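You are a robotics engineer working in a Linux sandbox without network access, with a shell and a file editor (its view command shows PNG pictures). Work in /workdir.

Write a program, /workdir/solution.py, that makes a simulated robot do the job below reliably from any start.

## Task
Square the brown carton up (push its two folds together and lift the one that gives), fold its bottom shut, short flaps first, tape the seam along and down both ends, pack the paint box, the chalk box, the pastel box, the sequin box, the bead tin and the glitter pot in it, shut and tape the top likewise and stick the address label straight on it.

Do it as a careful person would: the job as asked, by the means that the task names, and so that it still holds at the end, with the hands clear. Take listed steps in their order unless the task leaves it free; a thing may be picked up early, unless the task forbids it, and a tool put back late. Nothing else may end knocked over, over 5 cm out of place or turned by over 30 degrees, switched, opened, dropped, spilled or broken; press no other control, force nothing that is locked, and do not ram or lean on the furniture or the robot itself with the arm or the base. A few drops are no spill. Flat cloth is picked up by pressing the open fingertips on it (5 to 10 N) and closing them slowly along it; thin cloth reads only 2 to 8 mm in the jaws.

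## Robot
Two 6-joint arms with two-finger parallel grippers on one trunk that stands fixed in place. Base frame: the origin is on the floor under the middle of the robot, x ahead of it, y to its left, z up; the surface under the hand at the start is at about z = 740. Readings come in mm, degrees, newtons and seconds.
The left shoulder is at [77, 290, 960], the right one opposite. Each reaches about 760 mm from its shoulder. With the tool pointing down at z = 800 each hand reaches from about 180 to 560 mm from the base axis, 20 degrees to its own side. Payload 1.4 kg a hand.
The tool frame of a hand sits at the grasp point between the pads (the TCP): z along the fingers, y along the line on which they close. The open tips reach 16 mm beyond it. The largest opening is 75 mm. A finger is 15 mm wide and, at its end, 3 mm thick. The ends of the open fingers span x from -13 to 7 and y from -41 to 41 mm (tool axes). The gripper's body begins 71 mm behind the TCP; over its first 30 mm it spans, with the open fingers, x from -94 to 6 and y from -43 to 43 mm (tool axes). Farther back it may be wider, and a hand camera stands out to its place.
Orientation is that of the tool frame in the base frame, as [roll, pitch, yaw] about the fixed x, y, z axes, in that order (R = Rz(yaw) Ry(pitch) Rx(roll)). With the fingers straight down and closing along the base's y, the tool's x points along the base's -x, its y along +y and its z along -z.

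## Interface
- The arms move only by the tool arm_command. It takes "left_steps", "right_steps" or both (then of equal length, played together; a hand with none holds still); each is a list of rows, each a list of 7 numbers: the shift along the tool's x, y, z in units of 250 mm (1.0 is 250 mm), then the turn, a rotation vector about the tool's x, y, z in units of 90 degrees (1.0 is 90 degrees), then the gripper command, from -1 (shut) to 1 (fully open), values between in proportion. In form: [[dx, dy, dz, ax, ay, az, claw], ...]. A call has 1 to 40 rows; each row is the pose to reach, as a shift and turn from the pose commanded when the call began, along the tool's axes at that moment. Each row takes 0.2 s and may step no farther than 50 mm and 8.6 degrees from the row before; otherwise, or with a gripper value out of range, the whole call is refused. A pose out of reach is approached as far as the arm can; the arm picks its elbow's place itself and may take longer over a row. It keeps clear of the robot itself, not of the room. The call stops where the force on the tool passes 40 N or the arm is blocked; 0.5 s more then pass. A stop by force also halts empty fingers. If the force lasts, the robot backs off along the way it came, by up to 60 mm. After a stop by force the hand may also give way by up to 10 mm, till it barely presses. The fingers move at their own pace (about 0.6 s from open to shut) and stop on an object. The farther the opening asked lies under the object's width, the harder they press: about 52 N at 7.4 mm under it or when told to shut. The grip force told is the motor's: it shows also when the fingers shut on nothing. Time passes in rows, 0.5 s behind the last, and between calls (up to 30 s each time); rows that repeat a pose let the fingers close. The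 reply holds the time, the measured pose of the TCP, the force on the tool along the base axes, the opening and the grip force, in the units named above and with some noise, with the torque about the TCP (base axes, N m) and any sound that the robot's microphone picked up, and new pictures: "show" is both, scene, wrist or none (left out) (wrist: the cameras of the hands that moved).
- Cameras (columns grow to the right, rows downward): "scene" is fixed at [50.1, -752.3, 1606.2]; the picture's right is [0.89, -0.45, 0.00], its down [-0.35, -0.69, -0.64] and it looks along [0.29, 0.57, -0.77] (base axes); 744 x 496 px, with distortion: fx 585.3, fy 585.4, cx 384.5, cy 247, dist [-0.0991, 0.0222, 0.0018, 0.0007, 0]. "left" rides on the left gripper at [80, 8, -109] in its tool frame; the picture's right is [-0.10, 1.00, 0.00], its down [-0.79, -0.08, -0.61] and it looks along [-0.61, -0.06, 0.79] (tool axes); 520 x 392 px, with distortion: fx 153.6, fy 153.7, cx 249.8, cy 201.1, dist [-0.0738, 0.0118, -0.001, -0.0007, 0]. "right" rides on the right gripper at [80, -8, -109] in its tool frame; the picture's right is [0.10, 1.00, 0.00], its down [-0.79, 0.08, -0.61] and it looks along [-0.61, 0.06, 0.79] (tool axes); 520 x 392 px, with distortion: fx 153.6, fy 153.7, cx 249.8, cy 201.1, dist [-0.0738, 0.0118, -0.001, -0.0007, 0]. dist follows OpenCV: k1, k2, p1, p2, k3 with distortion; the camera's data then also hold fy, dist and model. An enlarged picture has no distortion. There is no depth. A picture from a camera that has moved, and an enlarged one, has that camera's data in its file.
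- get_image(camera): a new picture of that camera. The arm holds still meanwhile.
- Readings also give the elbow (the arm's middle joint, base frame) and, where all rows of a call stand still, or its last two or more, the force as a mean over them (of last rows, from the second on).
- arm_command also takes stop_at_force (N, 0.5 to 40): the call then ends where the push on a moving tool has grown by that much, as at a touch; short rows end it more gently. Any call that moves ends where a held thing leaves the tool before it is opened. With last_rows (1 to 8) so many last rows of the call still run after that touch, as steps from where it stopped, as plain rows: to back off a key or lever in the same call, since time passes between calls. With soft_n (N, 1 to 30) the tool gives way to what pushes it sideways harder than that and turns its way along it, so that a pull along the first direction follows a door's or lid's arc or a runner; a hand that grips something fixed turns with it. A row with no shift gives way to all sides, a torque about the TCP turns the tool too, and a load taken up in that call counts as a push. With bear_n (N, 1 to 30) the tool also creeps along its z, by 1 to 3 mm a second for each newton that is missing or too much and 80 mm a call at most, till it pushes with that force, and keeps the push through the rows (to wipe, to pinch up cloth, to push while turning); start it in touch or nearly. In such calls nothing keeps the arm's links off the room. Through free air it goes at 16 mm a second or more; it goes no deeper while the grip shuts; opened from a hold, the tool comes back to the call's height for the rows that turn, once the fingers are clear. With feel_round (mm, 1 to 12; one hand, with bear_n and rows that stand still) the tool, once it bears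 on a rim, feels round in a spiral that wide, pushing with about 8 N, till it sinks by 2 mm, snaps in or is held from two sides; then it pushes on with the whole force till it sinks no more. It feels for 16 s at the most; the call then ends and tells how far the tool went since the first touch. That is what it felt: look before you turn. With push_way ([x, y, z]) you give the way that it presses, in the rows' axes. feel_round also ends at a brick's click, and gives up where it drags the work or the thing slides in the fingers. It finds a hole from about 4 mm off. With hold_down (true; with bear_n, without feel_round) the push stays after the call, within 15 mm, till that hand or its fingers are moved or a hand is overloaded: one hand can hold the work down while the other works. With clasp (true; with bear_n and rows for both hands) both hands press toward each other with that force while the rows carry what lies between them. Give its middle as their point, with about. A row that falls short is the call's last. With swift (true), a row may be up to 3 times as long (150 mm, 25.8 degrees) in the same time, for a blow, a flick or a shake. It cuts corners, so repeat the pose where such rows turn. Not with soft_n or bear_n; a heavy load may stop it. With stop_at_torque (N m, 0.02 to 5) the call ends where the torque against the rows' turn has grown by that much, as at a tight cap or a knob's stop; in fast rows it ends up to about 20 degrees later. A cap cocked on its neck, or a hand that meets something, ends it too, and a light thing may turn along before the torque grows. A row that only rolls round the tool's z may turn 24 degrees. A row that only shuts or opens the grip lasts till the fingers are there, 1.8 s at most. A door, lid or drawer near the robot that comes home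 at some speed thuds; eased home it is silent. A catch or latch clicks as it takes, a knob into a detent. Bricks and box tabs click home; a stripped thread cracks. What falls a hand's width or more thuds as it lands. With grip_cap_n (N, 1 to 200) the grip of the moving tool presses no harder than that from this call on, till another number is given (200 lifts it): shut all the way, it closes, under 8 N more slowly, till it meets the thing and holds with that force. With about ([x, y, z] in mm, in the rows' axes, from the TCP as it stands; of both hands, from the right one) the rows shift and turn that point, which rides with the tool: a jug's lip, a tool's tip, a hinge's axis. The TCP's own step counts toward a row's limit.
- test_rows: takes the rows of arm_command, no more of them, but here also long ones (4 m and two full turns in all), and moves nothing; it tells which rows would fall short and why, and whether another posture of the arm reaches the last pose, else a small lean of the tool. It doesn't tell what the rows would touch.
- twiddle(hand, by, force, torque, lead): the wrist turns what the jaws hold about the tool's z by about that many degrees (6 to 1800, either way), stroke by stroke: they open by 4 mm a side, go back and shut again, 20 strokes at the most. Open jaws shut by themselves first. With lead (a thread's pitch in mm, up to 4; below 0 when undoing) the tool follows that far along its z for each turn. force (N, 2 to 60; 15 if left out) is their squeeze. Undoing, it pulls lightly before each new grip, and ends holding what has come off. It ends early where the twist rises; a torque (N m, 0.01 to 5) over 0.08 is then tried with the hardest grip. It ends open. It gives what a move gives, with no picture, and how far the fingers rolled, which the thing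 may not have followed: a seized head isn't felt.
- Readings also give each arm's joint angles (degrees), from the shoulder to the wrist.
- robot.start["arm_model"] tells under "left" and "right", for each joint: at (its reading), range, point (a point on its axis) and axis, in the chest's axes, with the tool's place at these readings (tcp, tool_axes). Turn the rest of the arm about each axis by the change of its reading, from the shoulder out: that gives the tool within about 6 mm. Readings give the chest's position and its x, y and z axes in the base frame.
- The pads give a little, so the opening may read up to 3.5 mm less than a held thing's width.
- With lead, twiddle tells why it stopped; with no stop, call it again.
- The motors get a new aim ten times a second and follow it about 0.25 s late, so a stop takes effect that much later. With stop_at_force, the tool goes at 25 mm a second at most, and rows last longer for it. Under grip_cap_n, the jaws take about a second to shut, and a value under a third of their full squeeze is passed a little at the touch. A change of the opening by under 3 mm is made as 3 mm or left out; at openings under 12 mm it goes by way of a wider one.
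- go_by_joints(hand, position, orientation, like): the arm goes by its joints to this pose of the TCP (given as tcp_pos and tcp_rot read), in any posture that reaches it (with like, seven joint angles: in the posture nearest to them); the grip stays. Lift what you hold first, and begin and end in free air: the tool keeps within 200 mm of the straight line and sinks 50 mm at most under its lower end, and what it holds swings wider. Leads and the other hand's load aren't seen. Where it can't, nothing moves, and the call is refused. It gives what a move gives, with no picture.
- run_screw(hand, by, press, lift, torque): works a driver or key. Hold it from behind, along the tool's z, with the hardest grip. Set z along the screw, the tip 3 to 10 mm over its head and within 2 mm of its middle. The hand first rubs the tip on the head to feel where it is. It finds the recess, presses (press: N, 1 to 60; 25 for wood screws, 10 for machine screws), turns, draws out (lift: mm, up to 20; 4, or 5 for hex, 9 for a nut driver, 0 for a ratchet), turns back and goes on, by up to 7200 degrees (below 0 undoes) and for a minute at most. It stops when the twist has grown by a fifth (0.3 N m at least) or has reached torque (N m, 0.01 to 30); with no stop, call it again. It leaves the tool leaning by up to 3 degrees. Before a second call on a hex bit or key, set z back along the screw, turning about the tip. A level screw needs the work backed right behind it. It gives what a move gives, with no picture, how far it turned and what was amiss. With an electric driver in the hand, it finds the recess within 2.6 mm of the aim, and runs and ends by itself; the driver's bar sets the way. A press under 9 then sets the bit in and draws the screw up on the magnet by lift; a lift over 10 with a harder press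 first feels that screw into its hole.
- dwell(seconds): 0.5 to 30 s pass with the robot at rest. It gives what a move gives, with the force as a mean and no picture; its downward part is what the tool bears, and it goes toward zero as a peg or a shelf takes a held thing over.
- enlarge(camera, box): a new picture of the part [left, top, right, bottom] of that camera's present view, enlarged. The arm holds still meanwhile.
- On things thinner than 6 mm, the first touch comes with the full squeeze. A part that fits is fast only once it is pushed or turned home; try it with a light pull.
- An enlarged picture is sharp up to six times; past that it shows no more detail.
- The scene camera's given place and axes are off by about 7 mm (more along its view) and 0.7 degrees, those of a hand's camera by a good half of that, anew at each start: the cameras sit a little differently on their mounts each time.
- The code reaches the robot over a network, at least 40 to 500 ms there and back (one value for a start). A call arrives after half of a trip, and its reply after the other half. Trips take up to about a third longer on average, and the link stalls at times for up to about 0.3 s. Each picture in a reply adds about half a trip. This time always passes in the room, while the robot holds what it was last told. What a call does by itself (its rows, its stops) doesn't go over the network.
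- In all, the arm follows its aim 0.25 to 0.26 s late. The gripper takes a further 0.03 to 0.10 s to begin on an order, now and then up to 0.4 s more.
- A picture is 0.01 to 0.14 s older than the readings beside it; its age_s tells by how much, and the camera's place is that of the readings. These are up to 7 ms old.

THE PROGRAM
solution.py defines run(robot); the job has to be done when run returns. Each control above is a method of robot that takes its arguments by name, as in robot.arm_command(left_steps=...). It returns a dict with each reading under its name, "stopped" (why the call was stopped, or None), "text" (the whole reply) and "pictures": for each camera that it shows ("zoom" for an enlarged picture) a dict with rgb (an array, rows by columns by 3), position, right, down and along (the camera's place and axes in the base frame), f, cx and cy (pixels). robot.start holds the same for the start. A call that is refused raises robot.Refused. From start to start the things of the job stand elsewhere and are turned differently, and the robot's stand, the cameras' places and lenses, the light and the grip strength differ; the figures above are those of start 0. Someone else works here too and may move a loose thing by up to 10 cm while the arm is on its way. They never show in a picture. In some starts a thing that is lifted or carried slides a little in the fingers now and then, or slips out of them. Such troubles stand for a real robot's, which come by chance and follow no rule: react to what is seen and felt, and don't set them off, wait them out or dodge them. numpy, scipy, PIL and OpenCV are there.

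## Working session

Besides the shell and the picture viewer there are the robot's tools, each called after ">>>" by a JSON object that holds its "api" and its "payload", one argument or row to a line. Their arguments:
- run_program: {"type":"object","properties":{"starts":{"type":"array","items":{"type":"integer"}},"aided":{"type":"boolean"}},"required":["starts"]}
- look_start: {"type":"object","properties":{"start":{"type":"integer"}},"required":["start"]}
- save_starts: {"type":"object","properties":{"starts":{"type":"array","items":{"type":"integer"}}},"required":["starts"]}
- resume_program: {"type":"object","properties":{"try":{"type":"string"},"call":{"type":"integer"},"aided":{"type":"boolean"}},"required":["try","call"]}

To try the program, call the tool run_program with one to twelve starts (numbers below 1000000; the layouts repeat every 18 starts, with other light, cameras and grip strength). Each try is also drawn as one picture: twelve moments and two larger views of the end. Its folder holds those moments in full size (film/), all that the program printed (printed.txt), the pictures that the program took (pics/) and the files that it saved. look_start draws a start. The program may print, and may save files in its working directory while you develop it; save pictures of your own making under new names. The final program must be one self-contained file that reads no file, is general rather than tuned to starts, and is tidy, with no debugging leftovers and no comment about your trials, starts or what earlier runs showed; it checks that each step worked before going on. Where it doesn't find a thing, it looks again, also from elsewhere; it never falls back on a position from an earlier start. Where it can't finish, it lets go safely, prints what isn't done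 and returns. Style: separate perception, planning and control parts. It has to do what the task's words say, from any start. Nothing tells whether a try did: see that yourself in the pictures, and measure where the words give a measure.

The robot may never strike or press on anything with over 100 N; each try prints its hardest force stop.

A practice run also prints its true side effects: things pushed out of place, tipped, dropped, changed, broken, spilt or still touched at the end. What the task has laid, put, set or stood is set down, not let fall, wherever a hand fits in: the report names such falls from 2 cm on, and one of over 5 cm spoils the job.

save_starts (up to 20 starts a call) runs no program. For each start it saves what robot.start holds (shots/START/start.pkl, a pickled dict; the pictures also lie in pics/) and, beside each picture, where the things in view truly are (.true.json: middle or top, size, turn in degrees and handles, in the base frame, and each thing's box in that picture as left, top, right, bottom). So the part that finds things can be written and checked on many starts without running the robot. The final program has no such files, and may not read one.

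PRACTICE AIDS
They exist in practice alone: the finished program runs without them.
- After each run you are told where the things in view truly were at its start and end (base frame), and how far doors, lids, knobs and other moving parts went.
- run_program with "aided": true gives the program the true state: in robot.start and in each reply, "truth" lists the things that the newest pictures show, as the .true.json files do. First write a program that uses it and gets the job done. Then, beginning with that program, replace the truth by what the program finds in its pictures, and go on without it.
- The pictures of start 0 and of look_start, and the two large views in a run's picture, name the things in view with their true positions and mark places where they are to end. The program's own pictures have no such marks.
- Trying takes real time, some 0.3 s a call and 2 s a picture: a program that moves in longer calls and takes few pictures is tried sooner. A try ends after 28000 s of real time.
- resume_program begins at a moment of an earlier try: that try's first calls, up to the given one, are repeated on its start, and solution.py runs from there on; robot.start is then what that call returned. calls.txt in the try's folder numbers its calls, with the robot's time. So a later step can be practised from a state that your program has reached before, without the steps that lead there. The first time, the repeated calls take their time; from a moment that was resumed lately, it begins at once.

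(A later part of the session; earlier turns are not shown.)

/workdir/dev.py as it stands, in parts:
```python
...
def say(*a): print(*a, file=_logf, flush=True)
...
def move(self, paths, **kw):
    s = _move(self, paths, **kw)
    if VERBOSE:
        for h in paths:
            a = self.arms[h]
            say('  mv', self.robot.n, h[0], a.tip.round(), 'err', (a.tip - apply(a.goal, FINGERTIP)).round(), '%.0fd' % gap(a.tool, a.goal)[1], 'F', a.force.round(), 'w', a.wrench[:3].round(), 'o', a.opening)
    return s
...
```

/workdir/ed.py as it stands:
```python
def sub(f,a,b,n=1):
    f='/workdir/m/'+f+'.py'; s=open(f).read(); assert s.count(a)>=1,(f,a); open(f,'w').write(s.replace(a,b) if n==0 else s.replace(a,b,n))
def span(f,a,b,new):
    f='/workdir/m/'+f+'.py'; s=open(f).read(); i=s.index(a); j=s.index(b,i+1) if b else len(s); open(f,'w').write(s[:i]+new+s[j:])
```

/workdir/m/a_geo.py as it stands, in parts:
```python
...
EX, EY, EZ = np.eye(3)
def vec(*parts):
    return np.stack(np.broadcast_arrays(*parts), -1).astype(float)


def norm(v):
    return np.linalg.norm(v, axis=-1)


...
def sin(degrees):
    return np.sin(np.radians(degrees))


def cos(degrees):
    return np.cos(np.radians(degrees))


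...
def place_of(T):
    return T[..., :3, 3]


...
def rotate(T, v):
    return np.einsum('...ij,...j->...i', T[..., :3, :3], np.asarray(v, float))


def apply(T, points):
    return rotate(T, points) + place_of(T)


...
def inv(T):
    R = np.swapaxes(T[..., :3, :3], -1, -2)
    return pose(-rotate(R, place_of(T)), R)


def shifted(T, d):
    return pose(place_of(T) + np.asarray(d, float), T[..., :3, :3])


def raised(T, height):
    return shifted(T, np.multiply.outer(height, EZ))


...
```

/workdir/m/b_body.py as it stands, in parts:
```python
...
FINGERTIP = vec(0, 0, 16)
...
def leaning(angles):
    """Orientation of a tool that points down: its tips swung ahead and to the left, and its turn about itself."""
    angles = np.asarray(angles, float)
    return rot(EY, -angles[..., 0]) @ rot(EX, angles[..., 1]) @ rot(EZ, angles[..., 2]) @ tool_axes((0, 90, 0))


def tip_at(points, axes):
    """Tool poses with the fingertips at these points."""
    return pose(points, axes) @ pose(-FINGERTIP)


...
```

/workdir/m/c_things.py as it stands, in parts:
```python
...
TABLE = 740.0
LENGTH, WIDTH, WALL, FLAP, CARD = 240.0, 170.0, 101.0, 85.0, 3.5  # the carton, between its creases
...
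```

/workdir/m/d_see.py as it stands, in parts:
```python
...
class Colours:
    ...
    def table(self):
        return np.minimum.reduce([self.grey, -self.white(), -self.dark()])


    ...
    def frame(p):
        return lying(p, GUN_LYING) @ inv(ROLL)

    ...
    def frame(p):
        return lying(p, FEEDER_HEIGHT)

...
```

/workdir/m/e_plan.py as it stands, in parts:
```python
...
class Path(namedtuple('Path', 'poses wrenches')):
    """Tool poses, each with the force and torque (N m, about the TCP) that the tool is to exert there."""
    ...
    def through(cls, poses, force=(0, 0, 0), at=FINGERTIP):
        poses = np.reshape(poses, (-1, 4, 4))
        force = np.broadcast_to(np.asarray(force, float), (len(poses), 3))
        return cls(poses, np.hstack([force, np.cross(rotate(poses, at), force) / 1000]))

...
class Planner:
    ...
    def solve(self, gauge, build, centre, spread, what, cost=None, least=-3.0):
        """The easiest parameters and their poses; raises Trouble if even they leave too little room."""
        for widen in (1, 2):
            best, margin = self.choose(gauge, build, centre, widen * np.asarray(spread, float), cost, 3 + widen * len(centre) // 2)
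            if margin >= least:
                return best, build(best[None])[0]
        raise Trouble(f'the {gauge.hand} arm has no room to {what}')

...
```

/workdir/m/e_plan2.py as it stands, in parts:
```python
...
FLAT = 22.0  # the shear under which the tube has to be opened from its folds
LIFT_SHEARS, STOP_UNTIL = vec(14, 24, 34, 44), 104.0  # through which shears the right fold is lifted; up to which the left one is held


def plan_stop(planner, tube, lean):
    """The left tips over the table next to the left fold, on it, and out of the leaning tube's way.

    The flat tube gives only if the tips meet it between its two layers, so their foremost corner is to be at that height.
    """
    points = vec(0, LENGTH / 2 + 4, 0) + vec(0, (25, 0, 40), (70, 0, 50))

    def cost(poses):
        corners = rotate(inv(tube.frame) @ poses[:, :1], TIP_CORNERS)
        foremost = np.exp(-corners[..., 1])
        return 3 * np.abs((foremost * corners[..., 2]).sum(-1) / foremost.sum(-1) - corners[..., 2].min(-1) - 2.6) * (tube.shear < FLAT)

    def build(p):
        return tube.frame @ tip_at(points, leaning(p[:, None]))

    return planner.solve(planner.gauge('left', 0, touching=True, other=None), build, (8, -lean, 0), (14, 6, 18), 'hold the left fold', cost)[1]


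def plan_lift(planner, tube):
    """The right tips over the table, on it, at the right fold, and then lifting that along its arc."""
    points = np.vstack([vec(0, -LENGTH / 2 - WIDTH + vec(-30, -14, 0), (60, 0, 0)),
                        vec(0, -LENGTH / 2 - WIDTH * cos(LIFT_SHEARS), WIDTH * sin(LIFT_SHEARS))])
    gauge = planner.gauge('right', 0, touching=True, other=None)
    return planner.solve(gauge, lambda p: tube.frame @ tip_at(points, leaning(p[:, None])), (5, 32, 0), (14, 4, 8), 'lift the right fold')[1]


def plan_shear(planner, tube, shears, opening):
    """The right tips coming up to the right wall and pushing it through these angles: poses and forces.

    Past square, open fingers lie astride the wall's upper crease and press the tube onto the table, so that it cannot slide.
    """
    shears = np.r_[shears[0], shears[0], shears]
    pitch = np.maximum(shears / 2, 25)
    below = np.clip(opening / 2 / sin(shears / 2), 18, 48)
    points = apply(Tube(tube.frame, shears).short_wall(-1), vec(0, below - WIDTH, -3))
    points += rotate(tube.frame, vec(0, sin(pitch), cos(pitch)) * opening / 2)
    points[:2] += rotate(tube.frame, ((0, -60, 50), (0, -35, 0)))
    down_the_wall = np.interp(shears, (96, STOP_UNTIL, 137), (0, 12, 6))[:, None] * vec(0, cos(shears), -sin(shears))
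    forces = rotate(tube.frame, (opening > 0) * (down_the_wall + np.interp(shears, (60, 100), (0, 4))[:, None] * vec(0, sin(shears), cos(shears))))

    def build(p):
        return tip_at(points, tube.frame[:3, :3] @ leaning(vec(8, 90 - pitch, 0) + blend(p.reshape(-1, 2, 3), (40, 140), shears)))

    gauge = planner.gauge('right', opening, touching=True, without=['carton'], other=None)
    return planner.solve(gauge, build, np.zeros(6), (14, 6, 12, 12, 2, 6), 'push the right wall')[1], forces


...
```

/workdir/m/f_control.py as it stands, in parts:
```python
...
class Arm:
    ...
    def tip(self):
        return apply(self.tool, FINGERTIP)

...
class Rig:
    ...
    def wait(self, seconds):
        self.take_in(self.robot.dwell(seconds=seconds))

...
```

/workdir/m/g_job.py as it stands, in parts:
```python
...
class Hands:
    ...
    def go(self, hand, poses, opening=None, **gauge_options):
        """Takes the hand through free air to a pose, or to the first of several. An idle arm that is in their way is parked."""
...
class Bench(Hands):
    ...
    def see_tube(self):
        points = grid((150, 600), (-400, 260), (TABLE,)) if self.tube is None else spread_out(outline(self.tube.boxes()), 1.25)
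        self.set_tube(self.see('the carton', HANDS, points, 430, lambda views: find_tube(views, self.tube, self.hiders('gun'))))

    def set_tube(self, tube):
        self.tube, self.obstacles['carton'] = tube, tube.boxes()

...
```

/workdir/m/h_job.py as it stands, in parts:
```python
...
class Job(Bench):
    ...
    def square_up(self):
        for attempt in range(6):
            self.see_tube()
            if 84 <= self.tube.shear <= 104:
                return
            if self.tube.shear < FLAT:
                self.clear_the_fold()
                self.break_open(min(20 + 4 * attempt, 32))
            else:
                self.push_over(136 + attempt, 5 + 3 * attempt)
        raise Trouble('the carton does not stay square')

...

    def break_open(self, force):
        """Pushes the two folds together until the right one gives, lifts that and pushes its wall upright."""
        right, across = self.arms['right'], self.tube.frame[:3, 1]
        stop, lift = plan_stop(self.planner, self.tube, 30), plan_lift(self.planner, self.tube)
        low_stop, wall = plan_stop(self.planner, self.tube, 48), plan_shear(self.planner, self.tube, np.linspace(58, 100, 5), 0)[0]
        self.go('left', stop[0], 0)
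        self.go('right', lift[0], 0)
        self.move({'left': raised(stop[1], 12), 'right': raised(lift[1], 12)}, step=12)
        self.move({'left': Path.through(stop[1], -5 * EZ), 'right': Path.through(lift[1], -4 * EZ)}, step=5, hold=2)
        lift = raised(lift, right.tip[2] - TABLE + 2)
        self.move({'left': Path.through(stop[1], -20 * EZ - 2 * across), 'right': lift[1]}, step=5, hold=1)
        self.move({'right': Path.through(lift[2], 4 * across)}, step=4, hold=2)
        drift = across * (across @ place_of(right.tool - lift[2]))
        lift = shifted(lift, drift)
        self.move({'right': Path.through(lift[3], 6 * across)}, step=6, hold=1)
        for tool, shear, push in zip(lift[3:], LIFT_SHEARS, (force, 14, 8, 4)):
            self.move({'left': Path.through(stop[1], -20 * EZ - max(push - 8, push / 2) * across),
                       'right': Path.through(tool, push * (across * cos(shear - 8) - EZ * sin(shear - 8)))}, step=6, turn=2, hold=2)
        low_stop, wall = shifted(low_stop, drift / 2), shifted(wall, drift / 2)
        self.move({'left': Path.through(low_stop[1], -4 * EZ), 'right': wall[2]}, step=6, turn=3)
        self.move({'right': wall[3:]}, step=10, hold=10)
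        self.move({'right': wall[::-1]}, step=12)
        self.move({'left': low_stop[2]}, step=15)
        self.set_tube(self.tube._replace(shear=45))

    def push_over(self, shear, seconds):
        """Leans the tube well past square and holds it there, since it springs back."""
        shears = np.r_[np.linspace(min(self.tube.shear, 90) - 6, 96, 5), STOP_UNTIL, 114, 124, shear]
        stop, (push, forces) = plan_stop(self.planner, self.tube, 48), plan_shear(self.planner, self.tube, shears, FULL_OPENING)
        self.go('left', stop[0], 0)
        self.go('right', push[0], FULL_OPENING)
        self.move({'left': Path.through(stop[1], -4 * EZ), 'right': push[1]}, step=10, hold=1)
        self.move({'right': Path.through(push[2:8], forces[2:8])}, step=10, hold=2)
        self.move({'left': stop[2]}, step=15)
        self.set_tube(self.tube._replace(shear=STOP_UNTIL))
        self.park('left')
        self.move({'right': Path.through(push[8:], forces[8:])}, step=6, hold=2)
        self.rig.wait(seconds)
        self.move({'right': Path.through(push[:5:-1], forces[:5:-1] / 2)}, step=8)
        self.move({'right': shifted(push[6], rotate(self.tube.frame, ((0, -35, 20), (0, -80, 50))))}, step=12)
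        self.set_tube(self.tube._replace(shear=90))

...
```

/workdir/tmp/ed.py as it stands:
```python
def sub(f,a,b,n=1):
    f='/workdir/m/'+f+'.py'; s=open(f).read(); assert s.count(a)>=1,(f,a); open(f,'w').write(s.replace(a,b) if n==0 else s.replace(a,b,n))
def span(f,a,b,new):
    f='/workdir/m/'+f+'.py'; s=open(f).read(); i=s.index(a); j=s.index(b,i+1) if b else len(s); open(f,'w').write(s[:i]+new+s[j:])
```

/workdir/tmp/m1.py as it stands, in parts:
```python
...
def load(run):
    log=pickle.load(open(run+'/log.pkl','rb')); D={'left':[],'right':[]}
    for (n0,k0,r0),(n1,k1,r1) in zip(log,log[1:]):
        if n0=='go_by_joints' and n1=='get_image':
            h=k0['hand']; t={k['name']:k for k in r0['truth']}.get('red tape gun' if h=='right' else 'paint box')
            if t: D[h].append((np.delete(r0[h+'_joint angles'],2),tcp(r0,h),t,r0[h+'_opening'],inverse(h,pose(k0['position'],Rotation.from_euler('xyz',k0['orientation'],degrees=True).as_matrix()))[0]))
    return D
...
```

```bash
cd /workdir && ./py - <<'E'
from ed import *
span('e_plan2',"LIFT_SHEARS, STOP_UNTIL =","def plan_stop",'''LIFT_SHEARS, STOP_UNTIL = vec(2, 9, 15, 24, 34, 44), 104.0  # through which shears the right fold is lifted; up to which the left one is held


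''')
span('e_plan2',"def plan_lift(","def plan_shear",'''def plan_lift(planner, tube):
    """The right tips over the table, on it, at the right fold, and then lifting that along its arc."""
    points = np.vstack([vec(0, -LENGTH / 2 - WIDTH + vec(-30, -14), (60, 0)),
                        vec(0, -LENGTH / 2 - WIDTH * cos(LIFT_SHEARS), WIDTH * sin(LIFT_SHEARS))])
    more_lean = vec(0, (0, 0, 0, 0, 2, 7, 12, 17), 0)
    gauge = planner.gauge('right', 0, touching=True, other=None)
    return planner.solve(gauge, lambda p: tube.frame @ tip_at(points, leaning(p[:, None] + more_lean)), (5, 14, 0), (14, 3, 8), 'lift the right fold')[1]


''')
sub('h_job',"self.break_open(min(20 + 4 * attempt, 32))","self.break_open((6, 3, 7.5)[attempt % 3], min(27 + attempt, 30))")
span('h_job',"    def break_open(","    def push_over",'''    def break_open(self, height, force):
        """Pushes the two folds together, the right one at this height, and lifts that if it gives."""
        left, right, across = self.arms['left'], self.arms['right'], self.tube.frame[:3, 1]
        stop, lift = plan_stop(self.planner, self.tube, 30), plan_lift(self.planner, self.tube)

        def squeeze(tool, push, slope=0):
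            self.move({'left': Path.through(stop[1], -20 * EZ - max(push - 7, push / 2) * across),
                       'right': Path.through(tool, push * (across * cos(slope) - EZ * sin(slope)))}, step=5, turn=2, hold=2)
            return norm(left.tip - right.tip)

        self.go('left', stop[0], 0)
        self.go('right', lift[0], 0)
        self.move({'left': raised(stop[1], 12), 'right': raised(lift[1], 12)}, step=12)
        self.move({'left': Path.through(stop[1], -5 * EZ), 'right': Path.through(lift[1], -4 * EZ)}, step=5, hold=2)
        wanted = right.tip[2] + height
        lift = raised(lift, wanted - apply(lift[2], FINGERTIP)[2])
        for _ in range(3):
            squeeze(shifted(lift[2], -10 * across), 0)
            lift = raised(lift, 0.7 * (wanted - right.tip[2]))
        squeeze(lift[2], 4)
        drift = across * (across @ place_of(right.tool - lift[2]))
        lift = shifted(lift, drift)
        flat = squeeze(lift[2], 9)
        for push in (9, 18, force - 4, force):
            squeeze(lift[3], push)
        spans = [squeeze(lift[k], push, LIFT_SHEARS[k - 2] - 8) for k, push in ((4, 19), (5, 12), (6, 7))]
        say('   spans', height, flat, spans)
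        if flat - spans[-1] > 9:
            squeeze(lift[7], 4, 36)
            return self.push_upright(drift / 2)
        for tool in lift[5:1:-1]:
            squeeze(tool, 5)
        self.move({'left': raised(stop[1], 4), 'right': shifted(lift[2], -15 * across)}, step=5)
        self.move({'left': stop[0], 'right': lift[0]}, step=12)

    def push_upright(self, drift):
        """Goes on from the lifted fold to its wall, and pushes that square."""
        tube = self.tube._replace(frame=shifted(self.tube.frame, drift))
        stop, wall = plan_stop(self.planner, tube, 48), plan_shear(self.planner, tube, np.linspace(58, 100, 5), 0)[0]
        self.move({'left': Path.through(stop[1], -4 * EZ), 'right': wall[2]}, step=6, turn=3)
        self.move({'right': wall[3:]}, step=10, hold=10)
        self.move({'right': wall[::-1]}, step=12)
        self.move({'left': stop[2]}, step=15)
        self.set_tube(tube._replace(shear=45))

''')
E
R=68.3:2 U=5 VB=1 ./mk
```

```text
resume 068_start3 56
00:16:14
```

>>> {"api": "resume_program", "payload": {
  "try": "068_start3",
  "call": 56,
  "aided": true
}}

```text
start 3: the program ran to its end; ended at 708 s after 215 calls; force stops 0; side effects: none; picture: runs/071_start3/film.png
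truly, at the start (base frame, mm): paint box middle [536.0, 273.0, 754.0], turned 88.0 degrees; brown carton inside top [348.0, 63.0, 828.0], turned -82.0 degrees; chalk box middle [374.0, 247.0, 751.0], turned -2.0 degrees; pastel box middle [426.0, 363.0, 750.0], turned -40.0 degrees; sequin box middle [384.0, 454.0, 752.0], turned -22.0 degrees; bead tin middle [543.0, 376.0, 752.0], turned -118.0 degrees; glitter pot middle [692.0, 393.0, 756.0], turned -40.0 degrees; address label middle [711.0, -349.0, 815.0], turned -59.0 degrees; brown carton back bottom flap middle [323.0, -112.0, 752.0], turned to 0.0 degrees (shut 90.0, open 0.0); brown carton front bottom flap middle [299.0, 56.0, 742.0], turned to 0.0 degrees (shut 90.0, open 0.0); brown carton left bottom flap middle [298.0, 91.0, 749.0], turned to 0.0 degrees (shut 90.0, open 0.0); brown carton right bottom flap middle [332.0, -147.0, 745.0], turned to -0.0 degrees (shut 90.0, open 0.0); brown carton back wall middle [416.0, -99.0, 752.0], turned to 178.0 degrees (shut 90.0, open 0.0); brown carton left wall middle [387.0, 104.0, 749.0], turned to 2.0 degrees (shut 90.0, open 0.0); brown carton back top flap middle [509.0, -86.0, 752.0], turned to 0.0 degrees (shut 90.0, open 0.0); brown carton front top flap middle [485.0, 82.0, 742.0], turned to 0.0 degrees (shut 90.0, open 0.0)
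truly, at the end (base frame, mm): brown carton middle [334.0, -31.0, 876.0], turned -97.0 degrees; paint box middle [553.0, 347.0, 754.0], turned 76.0 degrees; brown carton inside top [420.0, -40.0, 921.0], turned -97.0 degrees; chalk box middle [380.0, 331.0, 751.0], turned -2.0 degrees; pastel box middle [432.0, 379.0, 750.0], turned -35.0 degrees; sequin box middle [384.0, 454.0, 752.0], turned -22.0 degrees; bead tin middle [554.0, 420.0, 752.0], turned -113.0 degrees; glitter pot middle [692.0, 393.0, 756.0], turned -40.0 degrees; address label middle [711.0, -349.0, 815.0], turned -59.0 degrees; brown carton front bottom flap middle [334.0, -31.0, 970.0], turned to 0.1 degrees (shut 90.0, open 0.0); brown carton right bottom flap middle [410.0, -115.0, 921.0], turned to 93.0 degrees (shut 90.0, open 0.0); brown carton left bottom flap middle [431.0, 41.0, 923.0], turned to 90.7 degrees (shut 90.0, open 0.0); brown carton back bottom flap middle [507.0, -44.0, 970.0], turned to 0.1 degrees (shut 90.0, open 0.0); brown carton right wall middle [407.0, -158.0, 876.0], turned to 92.1 degrees (shut 90.0, open 0.0); brown carton left wall middle [435.0, 84.0, 876.0], turned to 92.1 degrees (shut 90.0, open 0.0); brown carton back wall middle [507.0, -44.0, 876.0], turned to 87.9 degrees (shut 90.0, open 0.0)
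truly, parts that move: brown carton back bottom flap turns from 90 (shut) to 0 (open) degrees: 0 at the start, 0 to 0.1 on the way, 0.1 at the end; brown carton front bottom flap turns from 90 (shut) to 0 (open) degrees: 0 at the start, 0 to 0.1 on the way, 0.1 at the end; brown carton left bottom flap turns from 90 (shut) to 0 (open) degrees: 0 at the start, 0 to 148.7 on the way, 90.7 at the end; brown carton right bottom flap turns from 90 (shut) to 0 (open) degrees: -0 at the start, -0.1 to 152.3 on the way, 93 at the end; brown carton back wall turns from 90 (shut) to 0 (open) degrees: 178 at the start, 45 to 178 on the way, 87.9 at the end; brown carton left wall turns from 90 (shut) to 0 (open) degrees: 2 at the start, 2 to 103.9 on the way, 92.1 at the end; brown carton back top flap turns from 90 (shut) to 0 (open) degrees: 0 at the start, 0 to 0.1 on the way, 0 at the end; brown carton front top flap turns from 90 (shut) to 0 (open) degrees: 0 at the start, 0 to 0.3 on the way, 0 at the end
Trying to square the carton up: the carton does not stay square
```

```bash
cd /workdir && N=200 W=150 ./L | grep -v "fit" | head -75
```

```text
runs/071_start3
== 2 square the carton up call 56 t 120 real 0
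 mv 57 l [278 96 997] err [-1 2 1] 0d F [2 -1 3] w [0 0 0] o 0.0
 mv 59 r [313 -105 1007] err [4 1 1] 0d F [2 0 1] w [0 0 0] o 0.0
 SEE 60 tube [388.2 71.9 9.1] 3 | T0 mid [404 -15 747] yaw 8.1 bb:0 fb:0 lb:0 lt:0 lw:2 rb:-0 rt:-0
 mv 61 l [368 218 812] err [3 -1 2] 0d F [-2 -1 1] w [0 0 0] o 0.0
 mv 62 r [438 -242 801] err [-1 2 1] 0d F [-2 -1 -0] w [0 0 0] o 0.0
 mv 63 l [369 194 755] err [0 -0 3] 0d F [-2 0 2] w [0 0 0] o 0.0
 mv 63 r [440 -228 755] err [3 1 3] 0d F [-2 -1 1] w [0 0 0] o 0.0
 mv 64 l [362 200 736] err [-7 6 -4] 2d F [-2 1 7] w [0 0 -5] o 0.0
 mv 64 r [433 -231 735] err [-3 -3 -5] 1d F [-2 -1 3] w [0 0 -4] o 0.0
 mv 65 l [361 202 735] err [-8 7 -5] 3d F [-1 0 20] w [0 0 -20] o 0.0
 mv 65 r [434 -226 738] err [-2 -2 -3] 0d F [2 -0 -1] w [0 0 0] o 0.0
 mv 66 l [361 202 735] err [-8 7 -5] 3d F [-0 0 20] w [0 0 -20] o 0.0
 mv 66 r [434 -226 740] err [-1 -2 -4] 0d F [2 -0 -1] w [0 0 0] o 0.0
 mv 67 l [361 202 735] err [-8 7 -5] 3d F [-1 1 20] w [0 0 -20] o 0.0
 mv 67 r [434 -226 741] err [-2 -2 -4] 1d F [-0 -0 -1] w [0 0 0] o 0.0
 mv 68 l [361 201 735] err [-8 6 -5] 3d F [-1 2 19] w [0 -2 -20] o 0.0
 mv 68 r [431 -205 744] err [-4 9 -0] 2d F [2 -3 -1] w [-1 4 0] o 0.0
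 mv 69 l [361 200 735] err [-8 6 -5] 3d F [-0 5 18] w [1 -4 -20] o 0.0
 mv 69 r [432 -202 744] err [-1 3 -0] 2d F [2 -10 1] w [-1 9 0] o 0.0
 mv 70 l [361 200 735] err [-8 6 -5] 3d F [-0 4 19] w [1 -4 -20] o 0.0
 mv 70 r [432 -201 762] err [-1 2 -3] 1d F [2 -8 -2] w [-1 9 0] o 0.0
 mv 71 l [361 198 736] err [-8 4 -4] 2d F [-1 9 18] w [2 -11 -20] o 0.0
 mv 71 r [433 -196 769] err [0 7 4] 2d F [2 -17 1] w [-3 18 0] o 0.0
 mv 72 l [360 197 736] err [-8 2 -4] 2d F [-4 15 19] w [3 -16 -20] o 0.0
 mv 72 r [432 -195 769] err [-0 9 4] 3d F [5 -20 2] w [-4 23 0] o 0.0
 mv 73 l [360 196 736] err [-8 1 -4] 2d F [-5 20 19] w [3 -20 -20] o 0.0
 mv 73 r [433 -192 772] err [0 11 7] 3d F [5 -25 3] w [-4 27 0] o 0.0
 mv 74 l [360 198 736] err [-8 4 -4] 2d F [-3 11 19] w [2 -12 -20] o 0.0
 mv 74 r [432 -194 778] err [0 6 -4] 1d F [2 -16 1] w [-3 19 -2] o 0.0
 mv 75 l [361 200 735] err [-8 5 -5] 2d F [-0 6 20] w [1 -6 -20] o 0.0
 mv 75 r [429 -191 799] err [-2 -0 -9] 2d F [3 -10 -0] w [-2 11 -3] o 0.0
 mv 76 l [361 201 735] err [-8 7 -5] 2d F [2 3 18] w [1 -3 -20] o 0.0
 mv 76 r [427 -183 822] err [-2 -6 -12] 2d F [0 -6 0] w [-1 6 -3] o 0.0
 spans 6 408.87937855670685 [np.float64(400.76359887453395), np.float64(401.99945849823666), np.float64(399.07313714531745)]
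 mv 77 l [361 202 735] err [-8 7 -5] 3d F [0 1 18] w [0 -2 -20] o 0.0
 mv 77 r [426 -167 846] err [1 -9 -10] 3d F [1 -4 0] w [-1 3 -2] o 0.0
 mv 78 l [362 206 737] err [-6 8 -3] 2d F [0 1 2] w [0 0 -4] o 0.0
 mv 78 r [427 -132 878] err [7 -8 9] 2d F [1 -3 3] w [0 0 0] o 0.0
 mv 79 r [422 -85 894] err [19 -66 2] 12d F [-2 -21 12] w [0 0 0] o 0.0
 mv 80 r [427 -183 916] err [-3 1 -3] 1d F [-0 1 -1] w [0 0 0] o 0.0
 mv 81 l [360 239 787] err [-1 1 -3] 1d F [1 0 -2] w [0 0 0] o 0.0
 mv 82 l [288 93 1070] err [-1 -0 -0] 0d F [-1 0 1] w [0 0 0] o 0.0
 mv 84 r [299 -87 1047] err [-3 1 -3] 0d F [2 0 1] w [0 0 0] o 0.0
 SEE 85 tube [391.5 90.9 8.1] 13 | T0 mid [406.5 4.5 769 ] yaw 7.4 bb:0 bt:0 lb:0 lw:17 rb:-0 rt:-0
 mv 86 l [370 237 812] err [-1 -1 2] 0d F [-2 0 0] w [0 0 0] o 0.0
 mv 87 r [439 -229 802] err [2 -3 2] 0d F [-1 0 1] w [0 0 0] o 0.0
 mv 88 l [374 214 754] err [-0 1 2] 0d F [-1 1 2] w [0 0 0] o 0.0
 mv 88 r [437 -212 754] err [2 -2 2] 0d F [0 -0 0] w [0 0 0] o 0.0
 mv 89 l [366 216 737] err [-8 3 -3] 1d F [-2 1 5] w [0 0 -5] o 0.0
 mv 89 r [430 -214 735] err [-5 -4 -5] 2d F [-2 -1 3] w [0 0 -4] o 0.0
 mv 90 l [365 218 736] err [-9 4 -4] 2d F [-1 -0 18] w [0 0 -20] o 0.0
 mv 90 r [432 -208 736] err [-2 -2 -2] 1d F [1 -0 -1] w [0 0 0] o 0.0
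 mv 91 l [365 218 736] err [-9 4 -4] 2d F [-0 -0 18] w [0 0 -20] o 0.0
 mv 91 r [432 -208 736] err [-2 -2 -4] 1d F [0 -0 -1] w [0 0 0] o 0.0
 mv 92 l [365 218 736] err [-9 4 -4] 2d F [-0 -0 18] w [0 0 -20] o 0.0
 mv 92 r [432 -208 738] err [-2 -2 -3] 0d F [0 -0 -2] w [0 0 0] o 0.0
 mv 93 l [365 216 736] err [-9 2 -4] 2d F [-1 1 18] w [0 -2 -20] o 0.0
 mv 93 r [426 -182 745] err [-6 14 3] 4d F [2 -2 -0] w [-1 4 0] o 0.0
 mv 94 l [365 215 736] err [-9 1 -4] 2d F [-2 4 18] w [1 -4 -20] o 0.0
 mv 94 r [427 -178 748] err [-4 4 6] 3d F [1 -12 2] w [-1 9 0] o 0.0
 mv 95 l [365 215 736] err [-9 1 -4] 2d F [-1 3 17] w [1 -4 -20] o 0.0
 mv 95 r [426 -170 769] err [-4 10 7] 4d F [0 -8 1] w [-1 9 0] o 0.0
 mv 96 l [365 213 736] err [-9 -1 -4] 2d F [-3 10 18] w [2 -11 -20] o 0.0
 mv 96 r [405 -110 792] err [-25 70 30] 17d F [1 -3 1] w [-3 18 0] o 0.0
 mv 97 l [365 211 736] err [-9 -2 -4] 2d F [-7 18 18] w [2 -17 -20] o 0.0
 mv 97 r [399 -103 797] err [-31 77 34] 20d F [-1 -8 0] w [-3 24 0] o 0.0
 mv 98 l [372 201 737] err [-2 -13 -3] 4d F [-7 22 16] w [3 -21 -20] o 0.0
 mv 98 r [395 -96 807] err [-35 84 45] 24d F [2 -14 2] w [-4 28 0] o 0.0
 mv 99 l [373 202 736] err [-1 -12 -4] 4d F [-1 9 18] w [2 -12 -20] o 0.0
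 mv 99 r [396 -108 802] err [-34 69 23] 17d F [-1 -2 -0] w [-3 19 -2] o 0.0
 mv 100 l [373 204 736] err [-1 -10 -4] 2d F [0 3 17] w [1 -6 -20] o 0.0
 mv 100 r [407 -127 810] err [-21 41 5] 9d F [2 -0 -1] w [-2 11 -3] o 0.0
 mv 101 l [373 204 736] err [-1 -9 -4] 1d F [-1 1 16] w [0 -3 -20] o 0.0
```

View /workdir/runs/071_start3/film.png

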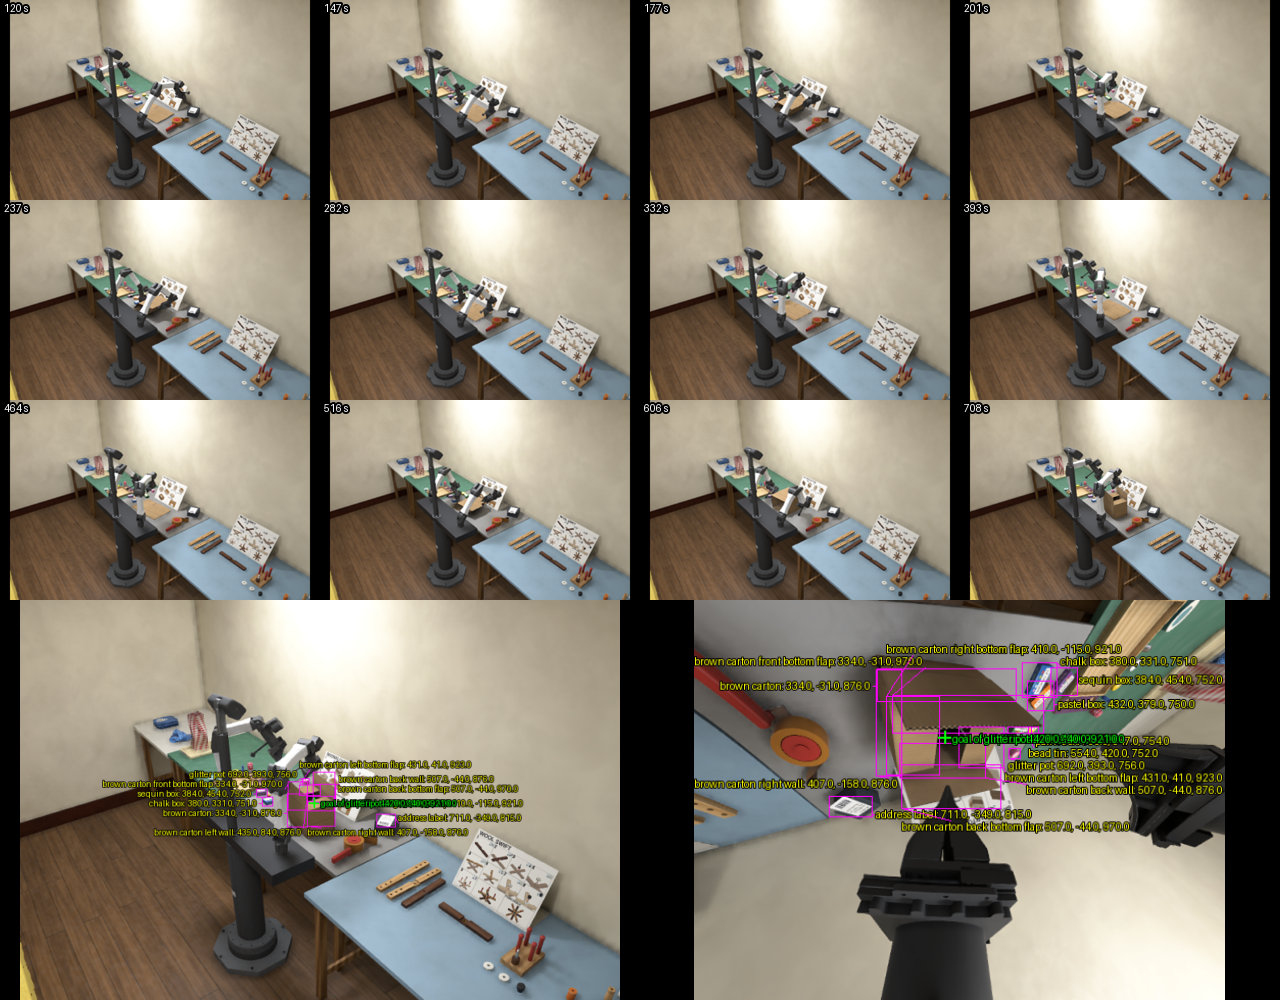

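```bash
cd /workdir && ./py - <<'E'
import pickle,numpy as np
L=pickle.load(open('runs/071_start3/log.pkl','rb'))
for n,name,kw,r in L:
    if 69<=n<=81: print(n,r['t'],*[(np.round(r[k]).astype(int).tolist()) for k in ('left_tcp_pos','left_wrist_force','right_tcp_pos','right_wrist_force') if k in r], [l for l in r['text'].split('\n') if l.startswith('heard')])
E
N=400 W=150 ./L | grep -E "SEE|spans|TROUBLE|==|!"
```

```text
69 153.7 [362, 202, 757] [1, 3, 18] [434, -208, 766] [2, -10, 0] []
70 155.8 [362, 202, 757] [-1, 5, 18] [434, -207, 784] [2, -10, -1] []
71 158.6 [362, 200, 758] [-2, 9, 18] [435, -202, 791] [3, -16, 1] []
72 160.9 [362, 199, 758] [-4, 15, 19] [434, -200, 792] [3, -19, 3] []
73 162.9 [362, 198, 759] [-4, 19, 20] [434, -198, 794] [6, -25, 2] []
74 165.6 [362, 200, 758] [-2, 11, 19] [434, -200, 801] [3, -17, 1] []
75 168.1 [362, 202, 757] [0, 6, 20] [431, -198, 821] [5, -10, 0] []
76 170.5 [362, 203, 757] [3, 4, 18] [429, -191, 844] [1, -5, 0] []
77 173.0 [363, 203, 757] [0, 1, 18] [428, -176, 868] [1, -3, 0] []
78 177.0 [367, 207, 758] [0, 1, 2] [428, -150, 895] [1, -3, 3] []
79 182.2 [374, 227, 762] [-4, 13, 8] [421, -92, 918] [-3, -23, 13] []
80 187.3 [370, 210, 761] [-1, 1, 2] [428, -201, 932] [0, 1, -1] []
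81 189.1 [366, 240, 808] [1, 0, -2] [428, -201, 932] [0, 1, 0] []
== 2 square the carton up call 56 t 120 real 0
 SEE 60 tube [388.2 71.9 9.1] 3 | T0 mid [404 -15 747] yaw 8.1 bb:0 fb:0 lb:0 lt:0 lw:2 rb:-0 rt:-0
 spans 6 408.87937855670685 [np.float64(400.76359887453395), np.float64(401.99945849823666), np.float64(399.07313714531745)]
 SEE 85 tube [391.5 90.9 8.1] 13 | T0 mid [406.5 4.5 769 ] yaw 7.4 bb:0 bt:0 lb:0 lw:17 rb:-0 rt:-0
 spans 3 397.69455361081 [np.float64(317.3378244122971), np.float64(340.4223103783033), np.float64(353.28988525605234)]
 SEE 110 tube [399.3 105.7 8.1] 2 | T0 mid [413.5 19 748 ] yaw 6.9 bb:0 bt:0 fb:0 lb:0 lt:0 lw:3 rb:-0 rt:0
 spans 7.5 410.37956442062045 [np.float64(402.4358767900279), np.float64(402.7590033518607), np.float64(398.46457737335004)]
 SEE 135 tube [403.3 116.1 7 ] 2 | T0 mid [416 28.5 748 ] yaw 6.7 bb:0 bt:0 fb:0 lb:-0 lw:3 rb:-0 rt:0
 spans 6 410.7323532229124 [np.float64(402.8459920921776), np.float64(403.65572845345815), np.float64(399.4582833448916)]
 SEE 160 tube [406.2 126.8 7.5] 2 | T0 mid [419.5 39.5 748 ] yaw 6.4 bb:0 bt:0 fb:0 lb:-0 lw:3 rb:-0 rt:0
 spans 3 409.35439159563344 [np.float64(401.2107928862695), np.float64(401.5499270578795), np.float64(397.4630219591005)]
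 SEE 185 tube [408.7 141.6 7.5] 2 | T0 mid [422 53.5 748 ] yaw 6.7 bb:0 bt:0 fb:0 lb:-0 lt:0 lw:3 rb:-0 rt:0
 spans 7.5 407.3463075827387 [np.float64(397.6880436689427), np.float64(399.4089884427289), np.float64(395.5213534099639)]
 TROUBLE 206 the carton does not stay square 2 ['attempt:1939', 'square_up:1958']
 SEE 214 tube [410.2 157.3 8.2] 33 | T0 mid [424 83 792.5] yaw 8.1 bb:0 bt:0 fb:0 lb:-0 lw:35 rb:-0 rt:0
 SEE 228 tube [411.8 107.6 9.8] 93 | T0 mid [414.5 109.5 828.5] yaw 8.7 bb:0 bt:0 lb:-0 lw:93 rb:-0 rt:0
== 3 stand it bottom up call 228 t 586 real 332
 SEE 232 tube [412.1 111.8 8.9] 93 | T0 mid [414.5 109.5 828.5] yaw 8.7 bb:0 bt:0 lb:-0 lw:93 rb:-0
 SEE 244 carton [418.9 -36.9 -5.7] [0 0 0 0] | T90 mid [421.5 -41 876 ] yaw -6.4 bb:0 fb:0 lb:-0 lw:93 rb:-0 rt:0
== 4 fold the short bottom flaps call 244 t 636 real 371
 SEE 248 carton [420.5 -35.6 -5.9] [0 0 0 0] | T90 mid [421.5 -41 876 ] yaw -6.4 bb:0 fb:0 lb:-0 lw:93 rb:-0
 SEE 271 carton [418.9 -32.3 -5.9] [91 0 90 0] | T90 mid [421 -37 876] yaw -6.6 bb:0 fb:0 lb:91 lw:92 rb:93
== end call 271 t 708 real 424 views 24
```

```bash
cd /workdir && cat > exp/open3.py <<'E'
def watch(job):
    R=job.rig.robot; mv=job.move
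    def move(paths,**k):
        mv(paths,**k)
        if R.watching:
            t={}
            for c in ('right','left','scene'):
                t.update({k['name']:k for k in R.get_image(camera=c).get('truth') or []})
                s=[k['now'] for n,k in t.items() if n in('brown carton right wall','brown carton left wall')]
                if s and 'brown carton' in t: break
            F=job.tube.frame; r,l=job.arms['right'],job.arms['left']
            w=t.get('brown carton right wall'); fold=apply(inv(F),2*vec(*w['centre'])-w['pivot'])[1:].round() if w else None
            say('   W',R.n,'s',s[:1],'front z',t.get('brown carton',{}).get('centre',[0,0,0])[2],'fold',fold,'tip',apply(inv(F),r.tip)[1:].round(),'F',rotate(inv(F),r.force)[1:].round(),'L',apply(inv(F),l.tip)[1:].round(),rotate(inv(F),l.force)[1:].round())
    job.move=move
def experiment(job):
    R=job.rig.robot; R.watching=True
    job.see_tube(); watch(job)
    job.push_upright=lambda d:None
    try: job.break_open(6,29)
    finally: del job.move, job.push_upright
E
R=68.3:2 U=2 ./mk exp/open3.py
```

```text
resume 068_start3 56
00:25:21
```

>>> {"api": "resume_program", "payload": {
  "try": "068_start3",
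  "call": 56,
  "aided": true
}}

```text
start 3: the program ran to its end; ended at 181 s after 39 calls; force stops 0; side effects: order carton right is still touched; order carton back is still touched; order carton left is still touched; picture: runs/072_start3/film.png
truly, at the start (base frame, mm): paint box middle [536.0, 273.0, 754.0], turned 88.0 degrees; brown carton inside top [348.0, 63.0, 828.0], turned -82.0 degrees; chalk box middle [374.0, 247.0, 751.0], turned -2.0 degrees; pastel box middle [426.0, 363.0, 750.0], turned -40.0 degrees; sequin box middle [384.0, 454.0, 752.0], turned -22.0 degrees; bead tin middle [543.0, 376.0, 752.0], turned -118.0 degrees; glitter pot middle [692.0, 393.0, 756.0], turned -40.0 degrees; address label middle [711.0, -349.0, 815.0], turned -59.0 degrees; brown carton back bottom flap middle [323.0, -112.0, 752.0], turned to 0.0 degrees (shut 90.0, open 0.0); brown carton front bottom flap middle [299.0, 56.0, 742.0], turned to 0.0 degrees (shut 90.0, open 0.0); brown carton left bottom flap middle [298.0, 91.0, 749.0], turned to 0.0 degrees (shut 90.0, open 0.0); brown carton right bottom flap middle [332.0, -147.0, 745.0], turned to -0.0 degrees (shut 90.0, open 0.0); brown carton back wall middle [416.0, -99.0, 752.0], turned to 178.0 degrees (shut 90.0, open 0.0); brown carton left wall middle [387.0, 104.0, 749.0], turned to 2.0 degrees (shut 90.0, open 0.0); brown carton back top flap middle [509.0, -86.0, 752.0], turned to 0.0 degrees (shut 90.0, open 0.0); brown carton front top flap middle [485.0, 82.0, 742.0], turned to 0.0 degrees (shut 90.0, open 0.0)
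truly, at the end (base frame, mm): brown carton middle [392.0, 76.0, 742.0], turned -82.0 degrees; paint box middle [536.0, 273.0, 754.0], turned 88.0 degrees; brown carton inside top [348.0, 70.0, 829.0], turned -82.0 degrees; chalk box middle [374.0, 247.0, 751.0], turned -2.0 degrees; pastel box middle [426.0, 363.0, 750.0], turned -40.0 degrees; sequin box middle [384.0, 454.0, 752.0], turned -22.0 degrees; bead tin middle [543.0, 376.0, 752.0], turned -118.0 degrees; glitter pot middle [692.0, 393.0, 756.0], turned -40.0 degrees; address label middle [711.0, -349.0, 815.0], turned -59.0 degrees; brown carton left wall middle [384.0, 131.0, 799.0], turned to 38.8 degrees (shut 90.0, open 0.0); brown carton right wall middle [419.0, -109.0, 795.0], turned to 38.8 degrees (shut 90.0, open 0.0); brown carton left bottom flap middle [295.0, 118.0, 799.0], turned to 0.0 degrees (shut 90.0, open 0.0); brown carton back wall middle [411.0, -55.0, 852.0], turned to 141.2 degrees (shut 90.0, open 0.0); brown carton left top flap middle [473.0, 144.0, 799.0], turned to 0.0 degrees (shut 90.0, open 0.0); brown carton right bottom flap middle [330.0, -122.0, 795.0], turned to -0.0 degrees (shut 90.0, open 0.0); brown carton front bottom flap middle [299.0, 63.0, 742.0], turned to 0.0 degrees (shut 90.0, open 0.0)
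truly, parts that move: brown carton back bottom flap turns from 90 (shut) to 0 (open) degrees: 0 at the start, 0 to 0 on the way, 0 at the end; brown carton front bottom flap turns from 90 (shut) to 0 (open) degrees: 0 at the start, 0 to 0 on the way, 0 at the end; brown carton left bottom flap turns from 90 (shut) to 0 (open) degrees: 0 at the start, 0 to 0 on the way, 0 at the end; brown carton right bottom flap turns from 90 (shut) to 0 (open) degrees: -0 at the start, -0 to -0 on the way, -0 at the end; brown carton back wall turns from 90 (shut) to 0 (open) degrees: 178 at the start, 141.2 to 178 on the way, 141.2 at the end; brown carton left wall turns from 90 (shut) to 0 (open) degrees: 2 at the start, 2 to 38.8 on the way, 38.8 at the end; brown carton back top flap turns from 90 (shut) to 0 (open) degrees: 0 at the start, 0 to 0 on the way, 0 at the end; brown carton front top flap turns from 90 (shut) to 0 (open) degrees: 0 at the start, 0 to 0 on the way, 0 at the end
```

```bash
cd /workdir && ./L
```

```text
runs/072_start3
 SEE 60 tube [388.4 71.7 9 ] 3 | T0 mid [404 -15 747] yaw 8.1 bb:0 fb:0 lb:0 lt:0 lw:2 rb:-0 rt:-0
 W 63 s [2.0] front z 742.0 fold None tip [-163 267] F [0 1] L [148 72] [-0 1]
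 W 65 s [2.0] front z 742.0 fold [-293 7] tip [-318 61] F [-0 0] L [148 71] [-1 0]
 W 67 s [2.0] front z 742.0 fold [-293 7] tip [-304 15] F [0 0] L [124 14] [1 2]
 W 69 s [2.0] front z 742.0 fold [-293 7] tip [-307 -5] F [-0 3] L [130 -4] [1 6]
 W 71 s [2.0] front z 742.0 fold [-293 7] tip [-302 -2] F [-0 -1] L [132 -5] [0 21]
 W 73 s [2.0] front z 742.0 fold [-293 7] tip [-302 -0] F [-0 -2] L [132 -5] [-0 19]
 W 75 s [2.0] front z 742.0 fold [-293 7] tip [-302 -0] F [-0 -1] L [132 -5] [-0 19]
 W 77 s [2.0] front z 742.0 fold [-285 7] tip [-281 4] F [-3 0] L [131 -5] [2 18]
 W 79 s [2.0] front z 742.0 fold [-284 7] tip [-278 4] F [-10 2] L [130 -5] [4 18]
 W 81 s [2.0] front z 747.0 fold [-285 24] tip [-278 23] F [-8 -2] L [130 -5] [4 18]
 W 83 s [10.2] front z 742.0 fold [-283 31] tip [-272 29] F [-17 1] L [128 -4] [10 18]
 W 85 s [11.1] front z 742.0 fold [-283 33] tip [-270 31] F [-23 2] L [127 -4] [16 19]
 W 87 s [11.9] front z 742.0 fold [-281 35] tip [-267 34] F [-27 3] L [125 -3] [21 18]
 W 89 s [13.8] front z 742.0 fold [-281 41] tip [-270 40] F [-16 1] L [128 -4] [10 19]
 W 91 s [20.8] front z 742.0 fold [-276 61] tip [-267 59] F [-10 0] L [130 -5] [5 18]
 W 93 s [29.7] front z 742.0 fold [-265 85] tip [-258 83] F [-5 0] L [131 -5] [3 18]
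 spans 6 408.72389580043387 [np.float64(400.54274797456065), np.float64(402.4158537268423), np.float64(398.4872422696801)]
 W 95 s [38.8] front z 742.0 fold [-251 107] tip [-244 105] F [-5 -0] L [131 -5] [2 18]
== end call 95 t 180 real 51 views 2
```

```bash
cd /workdir && ./py - <<'E'
from ed import *
span('e_plan2',"LIFT_SHEARS, STOP_UNTIL =","def plan_stop",'''STOP_UNTIL = 104.0  # the shear up to which the left fold is held


''')
span('e_plan2',"def plan_lift(","def plan_shear",'''def plan_lift(planner, tube, force):
    """The right tips over the table, on it, at the right fold, and then lifting that along its arc: poses, and forces from the fold on.

    The push grows to `force` with the fold just off the table. From there on it presses along the wall and keeps the tube down.
    """
    shears = np.minimum((2 if tube.shear < 6 else tube.shear) + vec(0, 7, 7, 7, 7, 13, 22, 32, 42, 54, 66, 78), 84)
    folds = vec(0, -LENGTH / 2 - WIDTH * cos(shears), WIDTH * sin(shears) - 8 * (tube.shear >= 6))
    points = np.vstack([vec(0, folds[0, 1] + vec(-30, -14), (folds[0, 2] + 55, 0)), folds])
    along, opening = vec(9, 9, 18, force - 4, force, 19, 12, 9, 8, 8, 8, 8), np.interp(shears, (9, 25), (1, 2.5))
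    forces = along[:, None] * vec(0, cos(shears), -sin(shears)) + opening[:, None] * vec(0, sin(shears), cos(shears))
    gauge = planner.gauge('right', 0, touching=True, without=['carton'], other=None)
    poses = planner.solve(gauge, lambda p: tube.frame @ tip_at(points, leaning(p[:, None])), (5, 15, 0), (14, 2, 8), 'lift the right fold')[1]
    return poses, rotate(tube.frame, forces)


''')
span('h_job',"    def break_open(","    def push_over",'''    def break_open(self, offset, force):
        """Pushes the two folds together and lifts the right one as it gives. `offset` is added to the right tips' height."""
        left, right, across = self.arms['left'], self.arms['right'], self.tube.frame[:3, 1]
        stop, (lift, forces) = plan_stop(self.planner, self.tube, 32), plan_lift(self.planner, self.tube, force)

        def squeeze(tool, push):
            self.move({'left': Path.through(stop[1], -20 * EZ - max(push @ across - 7, 0) * across),
                       'right': Path.through(tool, push)}, step=6, hold=2)
            return apply(tool, FINGERTIP) - right.tip

        self.go('left', stop[0], 0)
        self.go('right', lift[0], 0)
        self.move({'left': raised(stop[1], 12), 'right': raised(lift[1], 12)}, step=12)
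        self.move({'left': Path.through(stop[1], -5 * EZ), 'right': Path.through(lift[1], -4 * EZ)}, step=5, hold=2)
        arc, trim = raised(lift[2:], right.tip[2] - TABLE + offset), 0
        for _ in range(3):
            trim += 0.7 * (squeeze(shifted(arc[0], trim * EZ - 10 * across), 0 * across)[2] - trim)
        arc = shifted(arc, -across * (across @ squeeze(raised(arc[0], trim), 4 * across)))
        flat = norm(left.tip - right.tip)
        reached = next((k for k in range(len(arc)) if norm(squeeze(raised(arc[k], trim / (1 + k)), forces[k])) > 25), len(arc) - 1)
        say('   spans', reached, flat, norm(left.tip - right.tip))
        if reached > 6 and flat - norm(left.tip - right.tip) > 35:
            self.rig.wait(3)
            self.move({'right': shifted(arc[reached:6:-1], 10 * (EZ - across))}, step=8)
            self.set_tube(self.tube._replace(shear=45))
        else:
            for tool in arc[reached::-2]:
                squeeze(tool, 5 * across)
        self.move({'left': raised(stop[1], 4), 'right': shifted(right.goal, -20 * across)}, step=6)
        self.move({'left': stop[2], 'right': raised(right.goal, 50)}, step=12)

''')
sub('h_job',"self.break_open((6, 3, 7.5)[attempt % 3], min(27 + attempt, 30))","self.break_open((0, -3, 1.5)[attempt % 3], min(26 + attempt, 30))")
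E
sed -i 's/job.push_upright=lambda d:None/pass/; s/del job.move, job.push_upright/del job.move/; s/break_open(6,29)/break_open(OFF,26)/' exp/open3.py; echo "OFF=0" >> exp/open3.py
R=68.3:2 U=2 ./mk exp/open3.py
```

```text
resume 068_start3 56
00:28:45
```

>>> {"api": "resume_program", "payload": {
  "try": "068_start3",
  "call": 56,
  "aided": true
}}

```text
start 3: the program ran to its end; ended at 201 s after 52 calls; force stops 0; side effects: none; picture: runs/073_start3/film.png
truly, at the start (base frame, mm): paint box middle [536.0, 273.0, 754.0], turned 88.0 degrees; brown carton inside top [348.0, 63.0, 828.0], turned -82.0 degrees; chalk box middle [374.0, 247.0, 751.0], turned -2.0 degrees; pastel box middle [426.0, 363.0, 750.0], turned -40.0 degrees; sequin box middle [384.0, 454.0, 752.0], turned -22.0 degrees; bead tin middle [543.0, 376.0, 752.0], turned -118.0 degrees; glitter pot middle [692.0, 393.0, 756.0], turned -40.0 degrees; address label middle [711.0, -349.0, 815.0], turned -59.0 degrees; brown carton back bottom flap middle [323.0, -112.0, 752.0], turned to 0.0 degrees (shut 90.0, open 0.0); brown carton front bottom flap middle [299.0, 56.0, 742.0], turned to 0.0 degrees (shut 90.0, open 0.0); brown carton left bottom flap middle [298.0, 91.0, 749.0], turned to 0.0 degrees (shut 90.0, open 0.0); brown carton right bottom flap middle [332.0, -147.0, 745.0], turned to -0.0 degrees (shut 90.0, open 0.0); brown carton back wall middle [416.0, -99.0, 752.0], turned to 178.0 degrees (shut 90.0, open 0.0); brown carton left wall middle [387.0, 104.0, 749.0], turned to 2.0 degrees (shut 90.0, open 0.0); brown carton back top flap middle [509.0, -86.0, 752.0], turned to 0.0 degrees (shut 90.0, open 0.0); brown carton front top flap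 middle [485.0, 82.0, 742.0], turned to 0.0 degrees (shut 90.0, open 0.0)
truly, at the end (base frame, mm): brown carton middle [392.0, 74.0, 742.0], turned -83.0 degrees; paint box middle [536.0, 273.0, 754.0], turned 88.0 degrees; brown carton inside top [348.0, 69.0, 828.0], turned -83.0 degrees; chalk box middle [374.0, 247.0, 751.0], turned -2.0 degrees; pastel box middle [426.0, 363.0, 750.0], turned -40.0 degrees; sequin box middle [384.0, 454.0, 752.0], turned -22.0 degrees; bead tin middle [543.0, 376.0, 752.0], turned -118.0 degrees; glitter pot middle [692.0, 393.0, 756.0], turned -40.0 degrees; address label middle [711.0, -349.0, 815.0], turned -59.0 degrees; brown carton left wall middle [386.0, 118.0, 783.0], turned to 25.9 degrees (shut 90.0, open 0.0); brown carton left bottom flap middle [297.0, 107.0, 783.0], turned to 0.0 degrees (shut 90.0, open 0.0); brown carton right wall middle [416.0, -122.0, 779.0], turned to 25.9 degrees (shut 90.0, open 0.0); brown carton left top flap middle [476.0, 129.0, 783.0], turned to 0.0 degrees (shut 90.0, open 0.0); brown carton back wall middle [410.0, -77.0, 820.0], turned to 154.1 degrees (shut 90.0, open 0.0); brown carton right top flap middle [505.0, -110.0, 779.0], turned to -0.0 degrees (shut 90.0, open 0.0); brown carton back top flap middle [504.0, -66.0, 820.0], turned to 0.0 degrees (shut 90.0, open 0.0)
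truly, parts that move: brown carton back bottom flap turns from 90 (shut) to 0 (open) degrees: 0 at the start, 0 to 0 on the way, 0 at the end; brown carton front bottom flap turns from 90 (shut) to 0 (open) degrees: 0 at the start, 0 to 0 on the way, 0 at the end; brown carton left bottom flap turns from 90 (shut) to 0 (open) degrees: 0 at the start, 0 to 0 on the way, 0 at the end; brown carton right bottom flap turns from 90 (shut) to 0 (open) degrees: -0 at the start, -0 to -0 on the way, -0 at the end; brown carton back wall turns from 90 (shut) to 0 (open) degrees: 178 at the start, 97.6 to 178 on the way, 154.1 at the end; brown carton left wall turns from 90 (shut) to 0 (open) degrees: 2 at the start, 2 to 82.4 on the way, 25.9 at the end; brown carton back top flap turns from 90 (shut) to 0 (open) degrees: 0 at the start, 0 to 0 on the way, 0 at the end; brown carton front top flap turns from 90 (shut) to 0 (open) degrees: 0 at the start, 0 to 0 on the way, 0 at the end
```

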